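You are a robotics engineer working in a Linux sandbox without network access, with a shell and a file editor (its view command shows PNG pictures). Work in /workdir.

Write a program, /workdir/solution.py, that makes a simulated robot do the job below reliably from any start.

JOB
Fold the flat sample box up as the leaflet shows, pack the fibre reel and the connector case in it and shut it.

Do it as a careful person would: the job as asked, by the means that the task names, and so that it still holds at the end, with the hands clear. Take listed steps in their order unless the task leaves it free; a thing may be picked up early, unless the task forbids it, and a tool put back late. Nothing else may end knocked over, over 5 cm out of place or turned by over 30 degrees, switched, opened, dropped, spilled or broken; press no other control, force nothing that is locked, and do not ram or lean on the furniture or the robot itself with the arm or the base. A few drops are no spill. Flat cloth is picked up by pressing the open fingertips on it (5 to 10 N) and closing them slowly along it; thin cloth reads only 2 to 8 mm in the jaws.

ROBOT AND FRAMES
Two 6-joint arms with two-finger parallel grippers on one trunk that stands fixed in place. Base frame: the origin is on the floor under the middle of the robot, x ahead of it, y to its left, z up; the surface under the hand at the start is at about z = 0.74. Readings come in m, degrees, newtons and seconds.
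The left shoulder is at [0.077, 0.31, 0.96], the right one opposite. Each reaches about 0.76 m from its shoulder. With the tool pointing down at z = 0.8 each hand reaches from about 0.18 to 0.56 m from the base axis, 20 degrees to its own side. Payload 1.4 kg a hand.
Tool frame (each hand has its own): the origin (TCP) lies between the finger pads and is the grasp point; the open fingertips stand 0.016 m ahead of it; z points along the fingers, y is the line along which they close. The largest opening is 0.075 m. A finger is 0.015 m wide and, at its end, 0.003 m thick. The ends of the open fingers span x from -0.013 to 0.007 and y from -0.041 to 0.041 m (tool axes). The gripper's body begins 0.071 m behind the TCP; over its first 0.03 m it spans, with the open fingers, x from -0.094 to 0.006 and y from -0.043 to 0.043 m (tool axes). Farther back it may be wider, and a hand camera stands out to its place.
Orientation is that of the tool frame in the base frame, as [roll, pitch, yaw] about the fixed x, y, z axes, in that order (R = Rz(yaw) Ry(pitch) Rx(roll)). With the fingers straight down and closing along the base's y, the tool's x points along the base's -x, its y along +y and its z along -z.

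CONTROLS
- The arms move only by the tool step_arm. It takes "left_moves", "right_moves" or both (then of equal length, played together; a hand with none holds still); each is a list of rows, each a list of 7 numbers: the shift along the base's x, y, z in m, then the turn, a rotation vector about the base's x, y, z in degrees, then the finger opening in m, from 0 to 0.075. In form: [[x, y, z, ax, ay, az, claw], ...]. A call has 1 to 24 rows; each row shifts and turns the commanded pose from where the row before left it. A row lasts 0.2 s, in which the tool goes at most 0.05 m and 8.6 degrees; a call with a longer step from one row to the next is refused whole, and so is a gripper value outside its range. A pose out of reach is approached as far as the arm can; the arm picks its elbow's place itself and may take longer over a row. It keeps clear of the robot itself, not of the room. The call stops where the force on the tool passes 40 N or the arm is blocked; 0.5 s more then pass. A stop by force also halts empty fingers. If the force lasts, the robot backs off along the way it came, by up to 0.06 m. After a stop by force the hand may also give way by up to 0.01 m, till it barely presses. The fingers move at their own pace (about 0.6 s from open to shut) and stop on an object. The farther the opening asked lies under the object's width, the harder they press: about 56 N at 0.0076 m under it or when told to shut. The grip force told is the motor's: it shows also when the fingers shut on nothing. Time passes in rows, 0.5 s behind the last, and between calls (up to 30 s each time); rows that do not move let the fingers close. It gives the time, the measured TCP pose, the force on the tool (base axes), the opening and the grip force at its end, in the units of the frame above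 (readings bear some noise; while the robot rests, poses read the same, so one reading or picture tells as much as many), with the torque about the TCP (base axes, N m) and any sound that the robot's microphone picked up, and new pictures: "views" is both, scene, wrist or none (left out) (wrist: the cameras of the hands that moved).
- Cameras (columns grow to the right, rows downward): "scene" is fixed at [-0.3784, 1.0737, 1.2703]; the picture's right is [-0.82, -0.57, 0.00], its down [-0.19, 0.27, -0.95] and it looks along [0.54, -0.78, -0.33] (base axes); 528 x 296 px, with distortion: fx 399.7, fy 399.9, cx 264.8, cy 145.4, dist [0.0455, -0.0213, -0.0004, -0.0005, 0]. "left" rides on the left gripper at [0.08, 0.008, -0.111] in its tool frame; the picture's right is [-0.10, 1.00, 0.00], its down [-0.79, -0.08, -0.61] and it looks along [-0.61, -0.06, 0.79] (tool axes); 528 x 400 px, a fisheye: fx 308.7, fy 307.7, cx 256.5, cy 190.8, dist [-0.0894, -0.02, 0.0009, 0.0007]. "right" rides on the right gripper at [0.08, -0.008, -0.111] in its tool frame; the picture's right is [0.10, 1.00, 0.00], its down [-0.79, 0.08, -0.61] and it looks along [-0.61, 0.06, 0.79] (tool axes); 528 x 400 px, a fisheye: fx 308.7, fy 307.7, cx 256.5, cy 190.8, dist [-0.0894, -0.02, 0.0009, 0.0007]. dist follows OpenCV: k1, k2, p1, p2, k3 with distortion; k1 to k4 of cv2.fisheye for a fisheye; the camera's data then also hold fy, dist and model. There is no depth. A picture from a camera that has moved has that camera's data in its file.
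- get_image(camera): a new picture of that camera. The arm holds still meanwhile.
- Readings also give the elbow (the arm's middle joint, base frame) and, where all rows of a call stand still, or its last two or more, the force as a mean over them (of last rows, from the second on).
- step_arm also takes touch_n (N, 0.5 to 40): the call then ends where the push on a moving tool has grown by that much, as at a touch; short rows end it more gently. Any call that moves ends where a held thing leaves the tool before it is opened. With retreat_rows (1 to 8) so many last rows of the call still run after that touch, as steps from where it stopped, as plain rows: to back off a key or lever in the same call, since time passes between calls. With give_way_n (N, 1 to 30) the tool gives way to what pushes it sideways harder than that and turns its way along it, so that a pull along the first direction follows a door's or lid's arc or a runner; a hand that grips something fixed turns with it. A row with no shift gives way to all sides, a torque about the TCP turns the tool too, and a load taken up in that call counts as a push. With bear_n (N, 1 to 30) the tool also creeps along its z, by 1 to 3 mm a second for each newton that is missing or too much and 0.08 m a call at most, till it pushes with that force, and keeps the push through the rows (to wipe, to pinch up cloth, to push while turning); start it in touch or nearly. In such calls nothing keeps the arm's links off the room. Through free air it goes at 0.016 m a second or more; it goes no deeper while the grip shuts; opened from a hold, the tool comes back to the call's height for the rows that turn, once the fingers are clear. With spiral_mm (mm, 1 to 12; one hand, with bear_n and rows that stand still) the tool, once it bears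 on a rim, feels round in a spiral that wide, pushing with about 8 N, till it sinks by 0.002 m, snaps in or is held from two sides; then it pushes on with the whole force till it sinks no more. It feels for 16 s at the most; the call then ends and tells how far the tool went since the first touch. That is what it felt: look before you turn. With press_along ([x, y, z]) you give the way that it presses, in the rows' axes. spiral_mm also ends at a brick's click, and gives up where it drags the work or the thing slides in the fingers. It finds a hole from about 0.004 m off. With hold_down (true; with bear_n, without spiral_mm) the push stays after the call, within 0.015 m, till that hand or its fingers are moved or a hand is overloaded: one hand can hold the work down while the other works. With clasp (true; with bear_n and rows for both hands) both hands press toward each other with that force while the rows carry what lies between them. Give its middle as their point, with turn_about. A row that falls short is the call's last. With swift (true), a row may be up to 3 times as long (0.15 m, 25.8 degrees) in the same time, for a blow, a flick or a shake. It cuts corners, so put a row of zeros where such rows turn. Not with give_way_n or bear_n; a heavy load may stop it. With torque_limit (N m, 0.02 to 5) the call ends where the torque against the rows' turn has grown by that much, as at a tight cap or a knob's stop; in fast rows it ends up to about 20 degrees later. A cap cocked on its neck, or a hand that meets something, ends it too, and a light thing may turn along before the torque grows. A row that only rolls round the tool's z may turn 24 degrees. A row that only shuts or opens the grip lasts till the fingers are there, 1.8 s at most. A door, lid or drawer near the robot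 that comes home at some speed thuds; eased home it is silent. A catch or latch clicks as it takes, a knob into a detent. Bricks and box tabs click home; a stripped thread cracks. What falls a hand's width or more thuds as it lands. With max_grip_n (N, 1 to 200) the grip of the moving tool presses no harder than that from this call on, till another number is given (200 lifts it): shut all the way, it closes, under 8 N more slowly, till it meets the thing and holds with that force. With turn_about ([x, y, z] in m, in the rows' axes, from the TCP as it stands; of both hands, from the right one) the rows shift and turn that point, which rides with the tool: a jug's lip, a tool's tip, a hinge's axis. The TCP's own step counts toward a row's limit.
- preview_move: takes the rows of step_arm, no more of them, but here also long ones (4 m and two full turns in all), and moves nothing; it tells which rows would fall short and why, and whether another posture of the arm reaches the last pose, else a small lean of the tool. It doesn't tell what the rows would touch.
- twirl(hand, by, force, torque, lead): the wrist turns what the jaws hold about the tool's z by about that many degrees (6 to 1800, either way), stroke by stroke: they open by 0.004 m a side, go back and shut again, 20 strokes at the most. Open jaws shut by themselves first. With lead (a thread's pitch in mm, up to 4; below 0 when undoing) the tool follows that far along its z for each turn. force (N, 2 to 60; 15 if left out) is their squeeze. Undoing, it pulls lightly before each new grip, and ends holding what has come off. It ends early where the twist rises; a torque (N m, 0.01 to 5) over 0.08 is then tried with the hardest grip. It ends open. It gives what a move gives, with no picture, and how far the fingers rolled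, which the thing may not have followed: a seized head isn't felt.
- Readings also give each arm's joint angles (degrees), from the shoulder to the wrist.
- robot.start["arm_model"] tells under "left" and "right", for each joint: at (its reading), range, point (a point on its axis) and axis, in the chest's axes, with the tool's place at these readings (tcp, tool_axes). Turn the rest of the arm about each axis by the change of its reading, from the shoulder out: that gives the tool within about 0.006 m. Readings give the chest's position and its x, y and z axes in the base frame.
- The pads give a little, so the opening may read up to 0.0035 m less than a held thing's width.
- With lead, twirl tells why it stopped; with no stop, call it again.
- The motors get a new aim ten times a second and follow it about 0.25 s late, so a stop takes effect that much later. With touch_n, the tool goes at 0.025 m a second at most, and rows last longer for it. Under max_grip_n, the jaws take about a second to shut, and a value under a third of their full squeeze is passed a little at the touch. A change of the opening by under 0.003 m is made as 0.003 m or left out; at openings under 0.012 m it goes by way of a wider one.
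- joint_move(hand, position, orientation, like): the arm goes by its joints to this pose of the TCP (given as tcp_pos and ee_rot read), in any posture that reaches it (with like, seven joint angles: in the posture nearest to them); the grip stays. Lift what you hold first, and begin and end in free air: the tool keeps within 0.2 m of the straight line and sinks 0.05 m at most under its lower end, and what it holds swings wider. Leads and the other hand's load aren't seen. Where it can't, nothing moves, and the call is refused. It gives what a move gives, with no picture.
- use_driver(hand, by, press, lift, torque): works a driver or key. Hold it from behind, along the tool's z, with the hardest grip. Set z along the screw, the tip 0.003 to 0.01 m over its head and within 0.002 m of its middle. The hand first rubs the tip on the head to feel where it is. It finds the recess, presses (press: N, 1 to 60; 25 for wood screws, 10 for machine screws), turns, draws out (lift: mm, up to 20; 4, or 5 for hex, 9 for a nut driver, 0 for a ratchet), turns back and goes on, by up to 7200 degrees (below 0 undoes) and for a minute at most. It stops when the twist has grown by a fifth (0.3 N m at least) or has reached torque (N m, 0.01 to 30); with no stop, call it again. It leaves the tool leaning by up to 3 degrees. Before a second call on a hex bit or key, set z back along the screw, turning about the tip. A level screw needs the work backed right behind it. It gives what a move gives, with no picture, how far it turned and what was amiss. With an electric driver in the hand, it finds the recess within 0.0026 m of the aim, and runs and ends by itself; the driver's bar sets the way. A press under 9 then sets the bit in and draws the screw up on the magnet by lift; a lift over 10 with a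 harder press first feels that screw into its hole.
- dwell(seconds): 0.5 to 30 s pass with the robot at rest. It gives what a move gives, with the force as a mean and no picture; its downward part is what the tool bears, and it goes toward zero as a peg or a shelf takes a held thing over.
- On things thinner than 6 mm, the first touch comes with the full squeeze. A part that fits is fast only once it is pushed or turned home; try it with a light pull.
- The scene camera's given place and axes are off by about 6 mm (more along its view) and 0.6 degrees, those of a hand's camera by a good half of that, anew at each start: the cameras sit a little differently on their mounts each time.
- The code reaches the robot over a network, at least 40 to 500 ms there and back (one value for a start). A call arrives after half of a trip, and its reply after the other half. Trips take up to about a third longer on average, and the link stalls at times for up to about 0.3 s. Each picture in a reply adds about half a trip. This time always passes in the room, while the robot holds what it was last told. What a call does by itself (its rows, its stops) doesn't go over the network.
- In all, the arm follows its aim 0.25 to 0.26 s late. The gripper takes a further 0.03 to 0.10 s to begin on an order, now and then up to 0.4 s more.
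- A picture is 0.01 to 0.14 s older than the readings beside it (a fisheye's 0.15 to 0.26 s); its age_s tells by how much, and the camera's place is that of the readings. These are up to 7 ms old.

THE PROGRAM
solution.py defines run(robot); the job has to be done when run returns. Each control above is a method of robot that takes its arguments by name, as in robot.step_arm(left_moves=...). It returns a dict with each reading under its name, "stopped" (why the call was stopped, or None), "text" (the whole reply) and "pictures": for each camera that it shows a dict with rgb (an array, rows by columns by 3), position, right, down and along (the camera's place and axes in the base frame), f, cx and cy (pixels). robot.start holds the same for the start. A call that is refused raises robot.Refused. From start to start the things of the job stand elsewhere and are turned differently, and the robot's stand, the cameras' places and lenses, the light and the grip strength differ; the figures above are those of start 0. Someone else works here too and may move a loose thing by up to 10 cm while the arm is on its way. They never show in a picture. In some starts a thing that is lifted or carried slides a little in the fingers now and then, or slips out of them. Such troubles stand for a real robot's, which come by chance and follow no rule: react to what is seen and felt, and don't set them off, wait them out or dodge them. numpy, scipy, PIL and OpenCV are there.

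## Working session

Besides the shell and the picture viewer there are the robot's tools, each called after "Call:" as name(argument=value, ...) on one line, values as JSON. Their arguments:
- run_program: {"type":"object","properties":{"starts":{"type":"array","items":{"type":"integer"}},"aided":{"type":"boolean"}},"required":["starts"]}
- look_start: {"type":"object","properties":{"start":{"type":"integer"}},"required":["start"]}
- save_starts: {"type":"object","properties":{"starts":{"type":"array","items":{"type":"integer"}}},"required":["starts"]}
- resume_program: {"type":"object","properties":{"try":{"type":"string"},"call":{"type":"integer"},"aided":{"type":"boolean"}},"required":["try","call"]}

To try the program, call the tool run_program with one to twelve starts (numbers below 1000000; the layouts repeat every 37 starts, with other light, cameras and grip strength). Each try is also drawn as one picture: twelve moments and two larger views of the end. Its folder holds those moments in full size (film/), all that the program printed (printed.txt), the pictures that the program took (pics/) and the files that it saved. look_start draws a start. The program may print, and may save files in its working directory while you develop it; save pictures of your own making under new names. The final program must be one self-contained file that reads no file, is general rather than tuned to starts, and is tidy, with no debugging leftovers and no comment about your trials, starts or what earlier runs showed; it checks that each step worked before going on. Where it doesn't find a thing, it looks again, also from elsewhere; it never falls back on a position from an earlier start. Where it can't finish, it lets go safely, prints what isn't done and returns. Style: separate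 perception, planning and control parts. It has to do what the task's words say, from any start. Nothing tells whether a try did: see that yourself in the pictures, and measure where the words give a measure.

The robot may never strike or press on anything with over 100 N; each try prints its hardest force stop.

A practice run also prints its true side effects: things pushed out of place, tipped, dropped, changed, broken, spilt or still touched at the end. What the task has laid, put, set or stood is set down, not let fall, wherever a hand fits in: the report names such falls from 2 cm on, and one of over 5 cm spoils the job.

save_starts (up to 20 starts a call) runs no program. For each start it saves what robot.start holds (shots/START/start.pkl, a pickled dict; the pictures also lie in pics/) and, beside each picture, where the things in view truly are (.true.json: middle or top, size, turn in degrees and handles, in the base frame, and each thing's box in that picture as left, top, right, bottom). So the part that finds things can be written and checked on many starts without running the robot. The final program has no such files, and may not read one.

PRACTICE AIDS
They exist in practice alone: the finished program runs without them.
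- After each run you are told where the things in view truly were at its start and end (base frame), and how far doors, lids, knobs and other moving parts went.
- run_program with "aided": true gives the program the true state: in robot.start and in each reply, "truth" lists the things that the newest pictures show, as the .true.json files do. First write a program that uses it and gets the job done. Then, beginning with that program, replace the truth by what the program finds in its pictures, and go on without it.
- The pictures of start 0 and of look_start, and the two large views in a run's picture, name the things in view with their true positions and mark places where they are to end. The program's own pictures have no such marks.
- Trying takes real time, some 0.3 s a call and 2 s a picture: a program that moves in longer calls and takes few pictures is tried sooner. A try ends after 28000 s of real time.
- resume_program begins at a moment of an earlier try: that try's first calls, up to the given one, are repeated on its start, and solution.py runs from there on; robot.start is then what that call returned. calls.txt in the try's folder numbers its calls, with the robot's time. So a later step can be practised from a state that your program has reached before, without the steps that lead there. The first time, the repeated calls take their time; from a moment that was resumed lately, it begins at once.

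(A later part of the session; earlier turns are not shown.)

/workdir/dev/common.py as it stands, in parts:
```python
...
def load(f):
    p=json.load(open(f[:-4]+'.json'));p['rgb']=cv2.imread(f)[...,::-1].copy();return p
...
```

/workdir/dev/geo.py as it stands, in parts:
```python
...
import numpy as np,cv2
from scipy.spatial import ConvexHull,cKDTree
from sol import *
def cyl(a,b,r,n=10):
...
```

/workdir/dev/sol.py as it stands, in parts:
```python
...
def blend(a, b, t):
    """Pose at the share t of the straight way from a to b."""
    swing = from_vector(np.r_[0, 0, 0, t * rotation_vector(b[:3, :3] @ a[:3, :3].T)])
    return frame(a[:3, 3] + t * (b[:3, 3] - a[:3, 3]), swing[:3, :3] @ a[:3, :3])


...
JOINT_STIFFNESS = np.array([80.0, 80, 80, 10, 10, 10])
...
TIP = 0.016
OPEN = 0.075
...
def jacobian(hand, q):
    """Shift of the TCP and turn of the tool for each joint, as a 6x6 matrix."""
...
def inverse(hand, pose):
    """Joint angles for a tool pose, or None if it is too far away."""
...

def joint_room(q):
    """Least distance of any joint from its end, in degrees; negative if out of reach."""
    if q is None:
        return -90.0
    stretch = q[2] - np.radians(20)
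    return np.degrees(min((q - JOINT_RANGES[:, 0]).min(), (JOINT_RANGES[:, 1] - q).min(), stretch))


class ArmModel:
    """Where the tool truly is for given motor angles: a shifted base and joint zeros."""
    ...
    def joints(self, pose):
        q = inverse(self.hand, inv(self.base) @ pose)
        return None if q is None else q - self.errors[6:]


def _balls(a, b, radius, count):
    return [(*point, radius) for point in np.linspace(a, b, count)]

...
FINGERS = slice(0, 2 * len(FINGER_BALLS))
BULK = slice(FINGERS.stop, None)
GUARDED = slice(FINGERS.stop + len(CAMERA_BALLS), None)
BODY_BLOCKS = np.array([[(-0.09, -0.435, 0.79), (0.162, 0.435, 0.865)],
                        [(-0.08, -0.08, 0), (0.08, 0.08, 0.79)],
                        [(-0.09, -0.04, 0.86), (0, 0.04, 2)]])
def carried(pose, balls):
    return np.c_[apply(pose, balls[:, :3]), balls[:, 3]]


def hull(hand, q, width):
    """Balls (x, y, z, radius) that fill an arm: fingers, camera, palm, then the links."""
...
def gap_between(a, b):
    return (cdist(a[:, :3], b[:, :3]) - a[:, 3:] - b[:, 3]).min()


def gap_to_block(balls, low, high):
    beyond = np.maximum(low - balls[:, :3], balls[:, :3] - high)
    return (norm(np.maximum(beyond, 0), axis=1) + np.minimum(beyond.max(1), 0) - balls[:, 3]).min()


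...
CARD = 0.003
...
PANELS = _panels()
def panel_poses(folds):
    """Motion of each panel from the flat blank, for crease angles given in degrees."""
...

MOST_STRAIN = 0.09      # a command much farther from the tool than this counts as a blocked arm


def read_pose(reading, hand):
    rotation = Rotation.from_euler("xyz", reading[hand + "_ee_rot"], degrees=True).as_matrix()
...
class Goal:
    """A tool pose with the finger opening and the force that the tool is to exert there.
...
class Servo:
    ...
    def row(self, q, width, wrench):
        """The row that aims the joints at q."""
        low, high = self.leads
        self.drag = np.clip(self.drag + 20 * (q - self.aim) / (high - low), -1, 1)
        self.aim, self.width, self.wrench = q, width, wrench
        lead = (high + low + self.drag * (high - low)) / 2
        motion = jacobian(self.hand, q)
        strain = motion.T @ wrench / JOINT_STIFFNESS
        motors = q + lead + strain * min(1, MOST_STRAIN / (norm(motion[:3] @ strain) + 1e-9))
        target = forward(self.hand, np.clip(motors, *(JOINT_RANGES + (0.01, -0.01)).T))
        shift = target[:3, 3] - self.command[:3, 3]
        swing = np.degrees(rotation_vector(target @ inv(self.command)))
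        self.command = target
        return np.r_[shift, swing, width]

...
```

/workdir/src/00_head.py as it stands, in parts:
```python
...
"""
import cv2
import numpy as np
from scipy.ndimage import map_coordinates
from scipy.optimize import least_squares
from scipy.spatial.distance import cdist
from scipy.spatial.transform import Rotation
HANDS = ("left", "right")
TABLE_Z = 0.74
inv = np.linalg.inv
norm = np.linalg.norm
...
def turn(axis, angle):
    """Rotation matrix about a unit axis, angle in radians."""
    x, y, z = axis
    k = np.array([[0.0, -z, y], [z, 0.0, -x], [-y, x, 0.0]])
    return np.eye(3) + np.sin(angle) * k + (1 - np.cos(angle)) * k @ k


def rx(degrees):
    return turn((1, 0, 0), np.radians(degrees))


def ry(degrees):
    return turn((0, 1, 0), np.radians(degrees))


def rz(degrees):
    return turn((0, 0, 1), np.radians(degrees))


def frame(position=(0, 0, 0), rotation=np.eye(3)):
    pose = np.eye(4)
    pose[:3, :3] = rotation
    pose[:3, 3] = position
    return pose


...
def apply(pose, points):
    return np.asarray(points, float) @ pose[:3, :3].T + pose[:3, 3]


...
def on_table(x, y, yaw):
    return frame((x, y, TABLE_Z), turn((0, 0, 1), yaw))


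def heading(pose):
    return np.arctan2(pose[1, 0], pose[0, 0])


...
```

```bash
cd /workdir/dev; cat > guardfit.py <<'E'
import pickle,numpy as np,re
from sol import *
np.set_printoptions(suppress=True,linewidth=200,precision=3)
def first(text):
    m=re.search(r'row (\d+): ([^;]*); short by ([\d.]+)',text);return (int(m[1]),m[2],float(m[3])) if m else None
G=pickle.load(open('../runs/036_start1/guard.pkl','rb'));print(G[0][2][:300])
A=[]
for w,P,t in G:
    f=first(t)
    if not f or f[0]<2 or 'body' not in f[1]: continue
    T=blend(*P,(f[0]-1)/23-f[2]/.23);b=hull('left',inverse('left',T),w)
    g=[gap_to_block(b[s],*BODY_BLOCKS[0]) for s in(FINGERS,slice(26,30),slice(30,39),slice(39,43),slice(48,57),slice(57,None))]
    A.append((np.argmin(g),min(g),*T[:3,3]))
A=np.array(A);print(len(A),{first(t)[1] for _,_,t in G if first(t)})
for k,n in enumerate(('fing','cam','plate','barrel','fore','j5')):
    if (A[:,0]==k).any(): print(n,(A[:,0]==k).sum(),np.percentile(A[A[:,0]==k,1],[0,10,50,90,100]))
print(A[np.argsort(-A[:,1])[:8]])
A=[]
for TL,CL,wl,P,t in pickle.load(open('../runs/026_start1/guard.pkl','rb')):
    f=first(t)
    if not f or f[0]<2 or 'other' not in f[1]: continue
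    T=blend(*P,(f[0]-1)/23-f[2]/.28);q=inverse('right',T)
    if q is None: continue
    a,b=hull('left',inverse('left',TL),wl),hull('right',q,OPEN);A.append([gap_between(a[s],b[s]) for s in(GUARDED,BULK,slice(None))])
print(len(A));print(np.percentile(A,[0,5,25,50,75,95,100],axis=0).T)
E
python3 guardfit.py
```

```text
left hand would fall short: row 21, 22, 23, 24 (row 21: the arm would meet the robot's body; short by 0.013 m and 0.0 degrees; no clear posture reaches the last pose from here)
152 {"the arm would meet the robot's body"}
fing 51 [-0.005 -0.003  0.006  0.017  0.037]
cam 54 [-0.024 -0.023 -0.013  0.007  0.01 ]
plate 42 [0.003 0.006 0.016 0.02  0.03 ]
barrel 1 [-0.004 -0.004 -0.004 -0.004 -0.004]
j5 4 [-0.009 -0.008 -0.005  0.     0.002]
[[0.    0.037 0.208 0.235 0.845]
 [2.    0.03  0.218 0.298 0.843]
 [0.    0.028 0.207 0.081 0.85 ]
 [0.    0.023 0.223 0.196 0.843]
 [0.    0.023 0.198 0.172 0.836]
 [2.    0.022 0.215 0.213 0.814]
 [2.    0.021 0.218 0.229 0.771]
 [0.    0.021 0.225 0.34  0.828]]
272
[[-0.037 -0.028 -0.012  0.002  0.011  0.021  0.104]
 [-0.053 -0.032 -0.017 -0.005  0.008  0.018  0.034]
 [-0.053 -0.032 -0.022 -0.012  0.004  0.017  0.029]]
```

```bash
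cd /workdir
python3 - <<'E'
s=open('src/50_ctl.py').read()
s=s.replace('''MOST_STRAIN = 0.09      # a command much farther from the tool than this counts as a blocked arm


''','')
s=s.replace("""        motion = jacobian(self.hand, q)
        strain = motion.T @ wrench / JOINT_STIFFNESS
        motors = q + lead + strain * min(1, MOST_STRAIN / (norm(motion[:3] @ strain) + 1e-9))
""","""        motors = q + lead + strain_for(self.hand, q, wrench)[0]
""")
open('src/50_ctl.py','w').write(s)
s=open('src/10_arm.py').read()
s=s.replace('''def joint_room(q):''','''def strain_for(hand, q, wrench):
    """How far the motors' aims must lead for a wrench, and the share of it that they may give:
    a command that lies too far from the arm makes the robot take it as blocked."""
    motion = jacobian(hand, q)
    strain = motion.T @ wrench / JOINT_STIFFNESS
    share = 1 / max(1, norm(motion[:3] @ strain) / 0.09, np.degrees(abs(strain[:3]).max()) / 4.4)
    return share * strain, share


def joint_room(q):''')
s=s.replace('''        return None if q is None else q - self.errors[6:]
''','''        return None if q is None else q - self.errors[6:]

    def hull(self, q, width):
        return carried(self.base, hull(self.hand, q + self.errors[6:], width))
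''')
open('src/10_arm.py','w').write(s)
s=open('src/20_box.py').read().rstrip('\n')+'''


def _borders(outline):
    """Half planes (a, b, c) with a x + b y + c <= 0 inside the outline's convex hull."""
    return ConvexHull(outline).equations


BORDERS = {name: _borders(panel[3]) for name, panel in PANELS.items()}


class Box:
    """The box as it is believed to be: its pose and the angles of its creases."""

    def __init__(self, pose, folds=()):
        self.pose, self.folds = pose, dict(folds)
        self.motions = panel_poses(self.folds)
        self.raised = [name for name in PANELS if self.motions[name][2, 2] < 0.998]

    def at(self, pose):
        return Box(pose, self.folds)

    def folded(self, folds):
        return Box(self.pose, {**self.folds, **folds})

    def angle(self, name):
        return self.folds.get(name, 0)

    def point(self, x, y, z=CARD):
        return apply(self.pose, (x, y, z))

    def crease(self, name, along=0):
        """Frame on a crease: x across the parent panel, y along the crease, z out of the parent."""
        parent, point, axis, _ = PANELS[name]
        local = frame(point + along * abs(np.array(axis)), np.array([np.cross(axis, UP), axis, UP]).T)
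        return self.pose @ self.motions[parent] @ local

    def corners(self):
        return np.concatenate([apply(self.pose @ self.motions[name], np.c_[outline, 0 * outline[:, 0]])
                               for name, (_, _, _, outline) in PANELS.items()])

    def gap(self, balls, ignored=()):
        """Least distance from balls to the panels that stand off the table."""
        least = 1.0
        for name in self.raised:
            if name not in ignored:
                points = apply(inv(self.pose @ self.motions[name]), balls[:, :3])
                beside = (points[:, :2] @ BORDERS[name][:, :2].T + BORDERS[name][:, 2]).max(1)
                off = np.hypot(np.maximum(beside, 0), points[:, 2] - CARD / 2)
                least = min(least, (off - CARD / 2 - balls[:, 3]).min())
        return least


'''
open('src/20_box.py','w').write(s)
s=open('src/00_head.py').read()
s=s.replace("from scipy.spatial.distance","from scipy.spatial import ConvexHull\nfrom scipy.spatial.distance").replace("inv = np.linalg.inv","UP = np.array([0.0, 0.0, 1.0])\ninv = np.linalg.inv").replace("import cv2\n","from itertools import product\n\nimport cv2\n")
open('src/00_head.py','w').write(s)
E
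cat > src/60_plan.py <<'E'
# ---------------------------------------------------------------------------
# Planning
# ---------------------------------------------------------------------------

AMPLE = 0.015       # leeway beyond which more is of no use


def stance(camera_side, lean=0, roll=0):
    """Tool orientation, fingers down. camera_side is the heading of the tool's x in degrees;
    lean tips the hand toward its camera, roll toward its +y finger."""
    return rz(camera_side) @ rx(180) @ ry(-lean) @ rx(roll)


def tilted(direction, angle, camera_side):
    """Tool orientation with the hand tipped by an angle toward a heading."""
    return turn(rz(direction)[:, 1], np.radians(angle)) @ stance(camera_side)


def placed(point, rotation, at=(0, 0, TIP)):
    """Tool pose that puts its point `at` on a point."""
    return frame(np.asarray(point) - rotation @ at, rotation)


def lowest_corner(rotation):
    """The point of the shut fingertips that meets a level surface."""
    corners = np.array(list(product((-0.005, 0.007), (-0.003, 0.003), [TIP])))
    weights = np.exp(-(corners - corners[0]) @ rotation[2] / 0.0004)
    return weights @ corners / weights.sum()


def other(hand):
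    return HANDS[hand == "left"]


class Room:
    """The table's near edge and the leaflet, whose frame has x pointing away from its foot."""

    def __init__(self, edge, leaflet):
        self.edge, self.leaflet = edge, leaflet

    def leaflet_gap(self, balls):
        x, y, z = apply(inv(self.leaflet), balls[:, :3]).T
        sides = np.array([0.47 * z - 0.88 * x, abs(y) - 0.215, z - 0.27])
        return (norm(np.maximum(sides, 0), axis=0) + np.minimum(sides.max(0), 0) - balls[:, 3]).min()


class Reach:
    """What one hand would do at some goals: its leeway and the room that its arm would take."""

    def __init__(self, hand, leeway, balls=None, sent=None, share=1.0):
        self.hand, self.leeway, self.balls, self.sent, self.share = hand, leeway, balls, sent, share

    def leeway_to(self, reach):
        return min(gap_between(self.balls, reach.balls) - 0.008, gap_between(self.sent, reach.sent) - 0.02)


class Planner:
    """Chooses stances and ways that keep clear of the robot, the room and the box."""

    def __init__(self, rig, room, box):
        self.rig, self.room, self.box = rig, room, box
        self.items = {}

    def leeway(self, balls, sent, box, touched):
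        gaps = [min(gap_to_block(sent, *block) for block in BODY_BLOCKS) - 0.02,
                self.room.leaflet_gap(balls) - 0.012,
                (balls[BULK, 2] - balls[BULK, 3]).min() - TABLE_Z - 0.004,
                box.gap(balls[BULK]), 2 * box.gap(balls[FINGERS], touched)]
        gaps += [item.gap(balls) for name, item in self.items.items() if name not in touched]
        return min(gaps)

    def reach(self, hand, goals, box=None, touched=()):
        """Judge goals for one hand; `touched` names what its fingers are meant to meet."""
        model, leeway, share = self.rig.model(hand), 1.0, 1.0
        joints = []
        for goal in goals:
            joints.append(model.joints(goal.pose))
            leeway = min(leeway, 0.0015 * (joint_room(joints[-1]) - 2))
            if leeway < 0:
                return Reach(hand, leeway - 0.05)
        balls, guarded = [], []
        for goal, q in zip(goals, joints):
            strain, given = strain_for(hand, q, goal.wrench)
            balls.append(model.hull(q, goal.width))
            sent = hull(hand, q + strain, goal.width)
            guarded += [sent[GUARDED], balls[-1][GUARDED]]
            leeway = min(leeway, 0.003 * joint_room(q + strain),
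                         self.leeway(balls[-1], sent, box or self.box, touched))
            share = min(share, given)
        return Reach(hand, leeway, np.concatenate(balls), np.concatenate(guarded), share)

    def parked(self, hand):
        """The room that a hand takes where it is."""
        servo = self.rig.servos[hand]
        balls = self.rig.model(hand).hull(servo.q, servo.width)
        sent = hull(hand, servo.q + servo.strain, servo.width)
        return Reach(hand, 1.0, balls, np.r_[balls[GUARDED], sent[GUARDED]])

    @staticmethod
    def worth(reach, cost, beside=None):
        leeway = reach.leeway
        if beside is not None and leeway > -0.02:
            leeway = min(leeway, reach.leeway_to(beside))
        return min(leeway, AMPLE) + 3 * min(leeway, 0) - cost

    def ranked(self, hand, options, box=None, touched=(), beside=None):
        """Options (anything with key goals and a cost) as (worth, option, reach), best first."""
        judged = [(option, self.reach(hand, option.keys(), box, touched)) for option in options]
        ranking = [(self.worth(reach, option.cost + 0.02 * (1 - reach.share), beside), option, reach)
                   for option, reach in judged]
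        return sorted(ranking, key=lambda entry: -entry[0])

    def best_pair(self, firsts, seconds, cost=lambda a, b: 0):
        """The best two options, one from each ranking, that can be carried out side by side."""
        best = (-np.inf, None, None)
        for worth_a, a, reach_a in firsts:
            for worth_b, b, reach_b in seconds:
                bound = min(worth_a, worth_b) + 0.3 * max(worth_a, worth_b) - cost(a, b)
                if bound > best[0] and reach_a.balls is not None and reach_b.balls is not None:
                    apart = reach_a.leeway_to(reach_b)
                    worth = bound + min(apart - AMPLE, 0) + 3 * min(apart, 0)
                    if worth > best[0]:
                        best = (worth, a, b)
        return best


class Hold:
    """Shut fingers that press a spot of the card onto the table."""

    def __init__(self, hand, spot, rotation, press=12.0, cost=0.0):
        self.hand, self.spot, self.rotation, self.press, self.cost = hand, spot, rotation, press, cost
        self.corner = lowest_corner(rotation)

    def goal(self, height=0.0, force=(0, 0, 0)):
        return Goal(placed(self.spot + height * UP, self.rotation, self.corner), 0.0, force, self.corner)

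    def pressing(self, against=(0, 0, 0)):
        """Press, and meet the level part of a force that the other hand puts on the card."""
        along = self.rotation[:, 2] * 0.3 * self.press * max(0, 1 - norm(against) / 4)
        return self.goal(0, (along - 0.7 * np.asarray(against)) * (1, 1, 0) - self.press * UP)

    def keys(self):
        return [self.pressing()]

    @classmethod
    def options(cls, hand, spots, press=12.0):
        s = 1 if hand == "left" else -1
        for spot, direction, angle, camera in product(spots, (75, 105, 135), (15, 30, 42), (-90, 90, 180)):
            rotation = tilted(s * direction, angle, s * (direction + camera))
            yield cls(hand, spot, rotation, press, 0.0001 * angle)


class Stroke:
    """The way of the shut fingers round a level crease; angles are those of the panel."""

    def __init__(self, hand, crease, length, moment, camera, tilt, lean, cost=0.0):
        self.hand, self.crease, self.length, self.moment, self.cost = hand, crease, length, moment, cost
        self.tilt, self.stance = tilt, (camera, tilt, lean)
        self.rotation = ry(-tilt) @ rz(-np.sign(camera * lean) * 8 * (tilt < 5)) @ stance(camera, lean)
        corners = np.array(list(product((-0.005, 0.007), (-0.003, 0.003), [TIP])))
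        weights = np.exp((corners - corners[0]) @ (self.rotation[0] - self.rotation[2]) / 0.0005)
        self.corner = weights @ corners / weights.sum()

    def goal(self, tip, force=(0, 0)):
        pose = self.crease @ placed((tip[0], 0, tip[1]), self.rotation, self.corner)
        return Goal(pose, 0.0, self.crease[:3, :3] @ (force[0], 0, force[1]), self.corner)

    def tip_of(self, tool):
        return apply(inv(self.crease) @ tool, self.corner)[::2]

    @staticmethod
    def axes(angle):
        """Directions out along the panel and round the crease."""
        cosine, sine = np.cos(np.radians(angle)), np.sin(np.radians(angle))
        return np.array([-cosine, sine]), np.array([sine, cosine])

    def tip(self, angle, depth=0.0):
        """Where the fingertip is when it reaches `depth` past the panel's edge."""
        out, onward = self.axes(angle)
        edge = self.length * out - CARD / 2 * onward
        return edge - depth * self.axes(max(angle, 99 - self.tilt))[0]

    def force(self, angle, inward, lever=None):
        out, onward = self.axes(angle)
        return self.moment / (lever or self.length) * onward - inward * out


class Prise(Stroke):
    """Upright fingertips bear on the cut edge of a flat panel and lift it by friction."""

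    TOP = 42

    def grip(self):
        return 2.5 + 1.3 * self.moment / self.length

    def keys(self):
        return [self.goal(self.tip(angle), self.force(angle, self.grip())) for angle in (0, self.TOP)]

    @classmethod
    def options(cls, hand, crease, length, moment):
        for camera, lean in product((90, -90), (6, -6, 18, -18)):
            yield cls(hand, crease, length, moment, camera, -1, lean, 0.0002 * abs(lean))


class Sweep(Stroke):
    """The fingers reach under a lifted panel and lay it over, flat onto its parent."""

    DEPTH, END = 0.009, 170

    def keys(self):
        return [self.goal(self.tip(angle, self.DEPTH), self.force(angle, 2)) for angle in (20, 100, self.END)]

    @classmethod
    def options(cls, hand, crease, length, moment):
        for camera, tilt, lean in product((90, -90), (35, 22, 12), (0, 20, -20)):
            yield cls(hand, crease, length, moment, camera, tilt, lean, 0.0001 * (35 - tilt + abs(lean)))


E
python3 build.py; cat > dev/study.py <<'E'
from sol import *
import time,sys
np.set_printoptions(suppress=True,linewidth=200,precision=3)
class FakeRig:
    m={h:ArmModel(h) for h in HANDS}
    def model(s,h): return s.m[h]
def plan(P,name,hand,alongs,L,M,cls,spots):
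    A=P.ranked(hand,[o for a in alongs for o in cls.options(hand,P.box.crease(name,a),L,M)],touched=[name])[:6]
    if A[0][0]<-.02: return (-1,None,None)
    C=P.box.crease(name);B=P.ranked(other(hand),Hold.options(other(hand),[apply(C,(x,y,CARD/2)) for x,y in spots]))[:25]
    def cost(a,b): return max(0,abs(apply(inv(a.crease),b.spot)[1])-(.03 if cls is Prise else .08))*.3
    return P.best_pair(A,B,cost)
if __name__=='__main__':
    room=Room(.18,on_table(.57,.1,0));t=time.time()
    for yaw in(45,20,0,-20,-45,-90):
      for name in(('side',-1),('side',1)):
        print(yaw,name)
        for x in(.3,.35,.41):
            o=[]
            for y in(-.05,.05,.15,.25):
                P=Planner(FakeRig(),room,Box(on_table(x,y,np.radians(yaw))))
                r=[min(plan(P,name,h,(-.04,.04),.043,.11,c,sp)[0] for c,sp in((Prise,[(.085,-.04),(.085,.04)]),(Sweep,[(.1,-.05),(.1,.05)]))) for h in HANDS]
                o.append('%4.0f%s'%(max(-99,max(r)*1000),'LR'[np.argmax(r)]))
            print('  ',x,*o,' leaf %.0f'%(room.leaflet_gap(np.c_[P.box.corners(),0*P.box.corners()[:,0]])*1000),flush=True)
    print(time.time()-t)
E
cd dev; python3 study.py
```

```text
45 ('side', -1)
   0.3    6R    9R   13R   14R  leaf 82
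   0.35   15R   16R   15R   15R  leaf 38
   0.41   16R   16R   16R   16R  leaf -14
45 ('side', 1)
   0.3   16L    8L   15L   15L  leaf 82
   0.35   16L   16L   16L   14L  leaf 38
   0.41   15L   16L   16L   12L  leaf -14
20 ('side', -1)
   0.3  -99L  -99L  -99L  -99L  leaf 100
   0.35   14R    6R  -99L  -99L  leaf 56
   0.41   15R   16R   16R   15R  leaf 3
20 ('side', 1)
   0.3    1L   -1L    3L    5L  leaf 100
   0.35   13L   14L   16L   15L  leaf 56
   0.41  -99L    7L    9L    9L  leaf 3
0 ('side', -1)
   0.3  -99L  -99L  -99L  -99L  leaf 124
   0.35  -99L  -99L  -99L  -99L  leaf 80
   0.41   15L   15L   15R   -5L  leaf 27
0 ('side', 1)
   0.3    0L    0R  -28L  -35L  leaf 124
   0.35   16R   12L   15L   15L  leaf 80
   0.41  -99L  -99L  -99L  -99L  leaf 27
-20 ('side', -1)
   0.3  -99L  -99L  -99L  -99L  leaf 101
   0.35    6L   14L   13L    9L  leaf 57
   0.41   16L   16L   15L    7L  leaf 4
-20 ('side', 1)
   0.3   -1R    1R    2R  -85L  leaf 101
   0.35   14R   13R    5L    4L  leaf 57
   0.41    7R  -99L  -99L  -13L  leaf 4
-45 ('side', -1)
   0.3    9L    6L    3L    2L  leaf 28
   0.35   16L   15L   15L   13L  leaf 19
   0.41   16L   16L   15L   14L  leaf -33
-45 ('side', 1)
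   0.3    8R   16R   16R   15R  leaf 28
   0.35   16R   16R   16R    9R  leaf 19
   0.41   16R   15R   15R   -5L  leaf -33
-90 ('side', -1)
   0.3   16L   16L   17L   14L  leaf -24
   0.35   16L   16L   16L   14L  leaf -68
   0.41   16L   16L   16L   14L  leaf -121
-90 ('side', 1)
   0.3   16R   16R   16R   16R  leaf -24
   0.35   16R   16R   16R   16R  leaf -68
   0.41   16R   16R   16R   15R  leaf -121
38.46723937988281
```

```bash
cd /workdir && ls -la . src dev && wc -l src/*.py dev/*.py
```

```text
.:
total 52
drwxr-xr-x  8 agent agent 4096 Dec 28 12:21 .
drwxr-xr-x 22 root  root  4096 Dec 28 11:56 ..
-rw-r--r--  1 agent agent  145 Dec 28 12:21 build.py
drwxr-xr-x  3 agent agent 4096 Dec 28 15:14 dev
drwxr-xr-x  2 agent agent 4096 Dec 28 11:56 pics
drwxr-xr-x 38 agent agent 4096 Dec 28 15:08 runs
drwxr-xr-x 39 agent agent 4096 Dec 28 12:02 shots
-rw-r--r--  1 agent agent  853 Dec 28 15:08 solution.py
drwxr-xr-x  2 agent agent 4096 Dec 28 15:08 src
drwxr-xr-x  3 agent agent 4096 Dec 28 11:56 start0
-rw-r--r--  1 agent agent  567 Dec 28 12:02 summ.py

dev:
total 4212
drwxr-xr-x 3 agent agent    4096 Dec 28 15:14 .
drwxr-xr-x 8 agent agent    4096 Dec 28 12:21 ..
drwxr-xr-x 2 agent agent    4096 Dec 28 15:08 __pycache__
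-rw-r--r-- 1 agent agent    1231 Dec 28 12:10 an1.py
-rw-r--r-- 1 agent agent    1312 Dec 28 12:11 an2.py
-rw-r--r-- 1 agent agent 3753020 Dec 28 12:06 avg.npy
-rw-r--r-- 1 agent agent  285109 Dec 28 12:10 cal.pkl
-rw-r--r-- 1 agent agent    2877 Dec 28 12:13 common.py
-rw-r--r-- 1 agent agent    1710 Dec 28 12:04 dims.py
-rw-r--r-- 1 agent agent    9782 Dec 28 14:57 e2.py
-rw-r--r-- 1 agent agent    8618 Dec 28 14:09 ex.py
-rw-r--r-- 1 agent agent    2561 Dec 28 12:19 fing.py
-rw-r--r-- 1 agent agent    4118 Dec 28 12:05 fit0.py
-rw-r--r-- 1 agent agent    4745 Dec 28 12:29 geo.py
-rw-r--r-- 1 agent agent  104781 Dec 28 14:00 guard_samples.pkl
-rw-r--r-- 1 agent agent    1363 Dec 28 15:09 guardfit.py
-rw-r--r-- 1 agent agent    3112 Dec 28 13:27 h.py
-rw-r--r-- 1 agent agent    2466 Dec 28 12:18 kin.py
-rw-r--r-- 1 agent agent     317 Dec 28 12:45 lg.py
-rw-r--r-- 1 agent agent    1633 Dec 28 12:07 lib0.py
-rw-r--r-- 1 agent agent    1030 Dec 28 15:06 offs.py
-rw-r--r-- 1 agent agent   45694 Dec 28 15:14 sol.py
-rw-r--r-- 1 agent agent    1367 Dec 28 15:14 study.py
-rw-r--r-- 1 agent agent     667 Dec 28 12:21 t1.py
-rw-r--r-- 1 agent agent     996 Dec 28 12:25 t2.py
-rw-r--r-- 1 agent agent    1272 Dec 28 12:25 v.py

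src:
total 72
drwxr-xr-x 2 agent agent  4096 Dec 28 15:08 .
drwxr-xr-x 8 agent agent  4096 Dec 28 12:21 ..
-rw-r--r-- 1 agent agent  2602 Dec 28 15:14 00_head.py
-rw-r--r-- 1 agent agent  4296 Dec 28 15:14 10_arm.py
-rw-r--r-- 1 agent agent  2449 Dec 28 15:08 15_hull.py
-rw-r--r-- 1 agent agent  4645 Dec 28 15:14 20_box.py
-rw-r--r-- 1 agent agent 11599 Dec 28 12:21 30_see.py
-rw-r--r-- 1 agent agent  1899 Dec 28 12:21 40_cal.py
-rw-r--r-- 1 agent agent  8634 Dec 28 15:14 50_ctl.py
-rw-r--r-- 1 agent agent  9572 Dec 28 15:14 60_plan.py
    98 src/00_head.py
   104 src/10_arm.py
    51 src/15_hull.py
   104 src/20_box.py
   236 src/30_see.py
    43 src/40_cal.py
   184 src/50_ctl.py
   218 src/60_plan.py
    24 dev/an1.py
    18 dev/an2.py
    55 dev/common.py
    30 dev/dims.py
   125 dev/e2.py
   126 dev/ex.py
    42 dev/fing.py
    65 dev/fit0.py
    74 dev/geo.py
    25 dev/guardfit.py
    52 dev/h.py
    56 dev/kin.py
     4 dev/lg.py
    33 dev/lib0.py
    18 dev/offs.py
  1036 dev/sol.py
    25 dev/study.py
     9 dev/t1.py
    15 dev/t2.py
    18 dev/v.py
  2888 total
```

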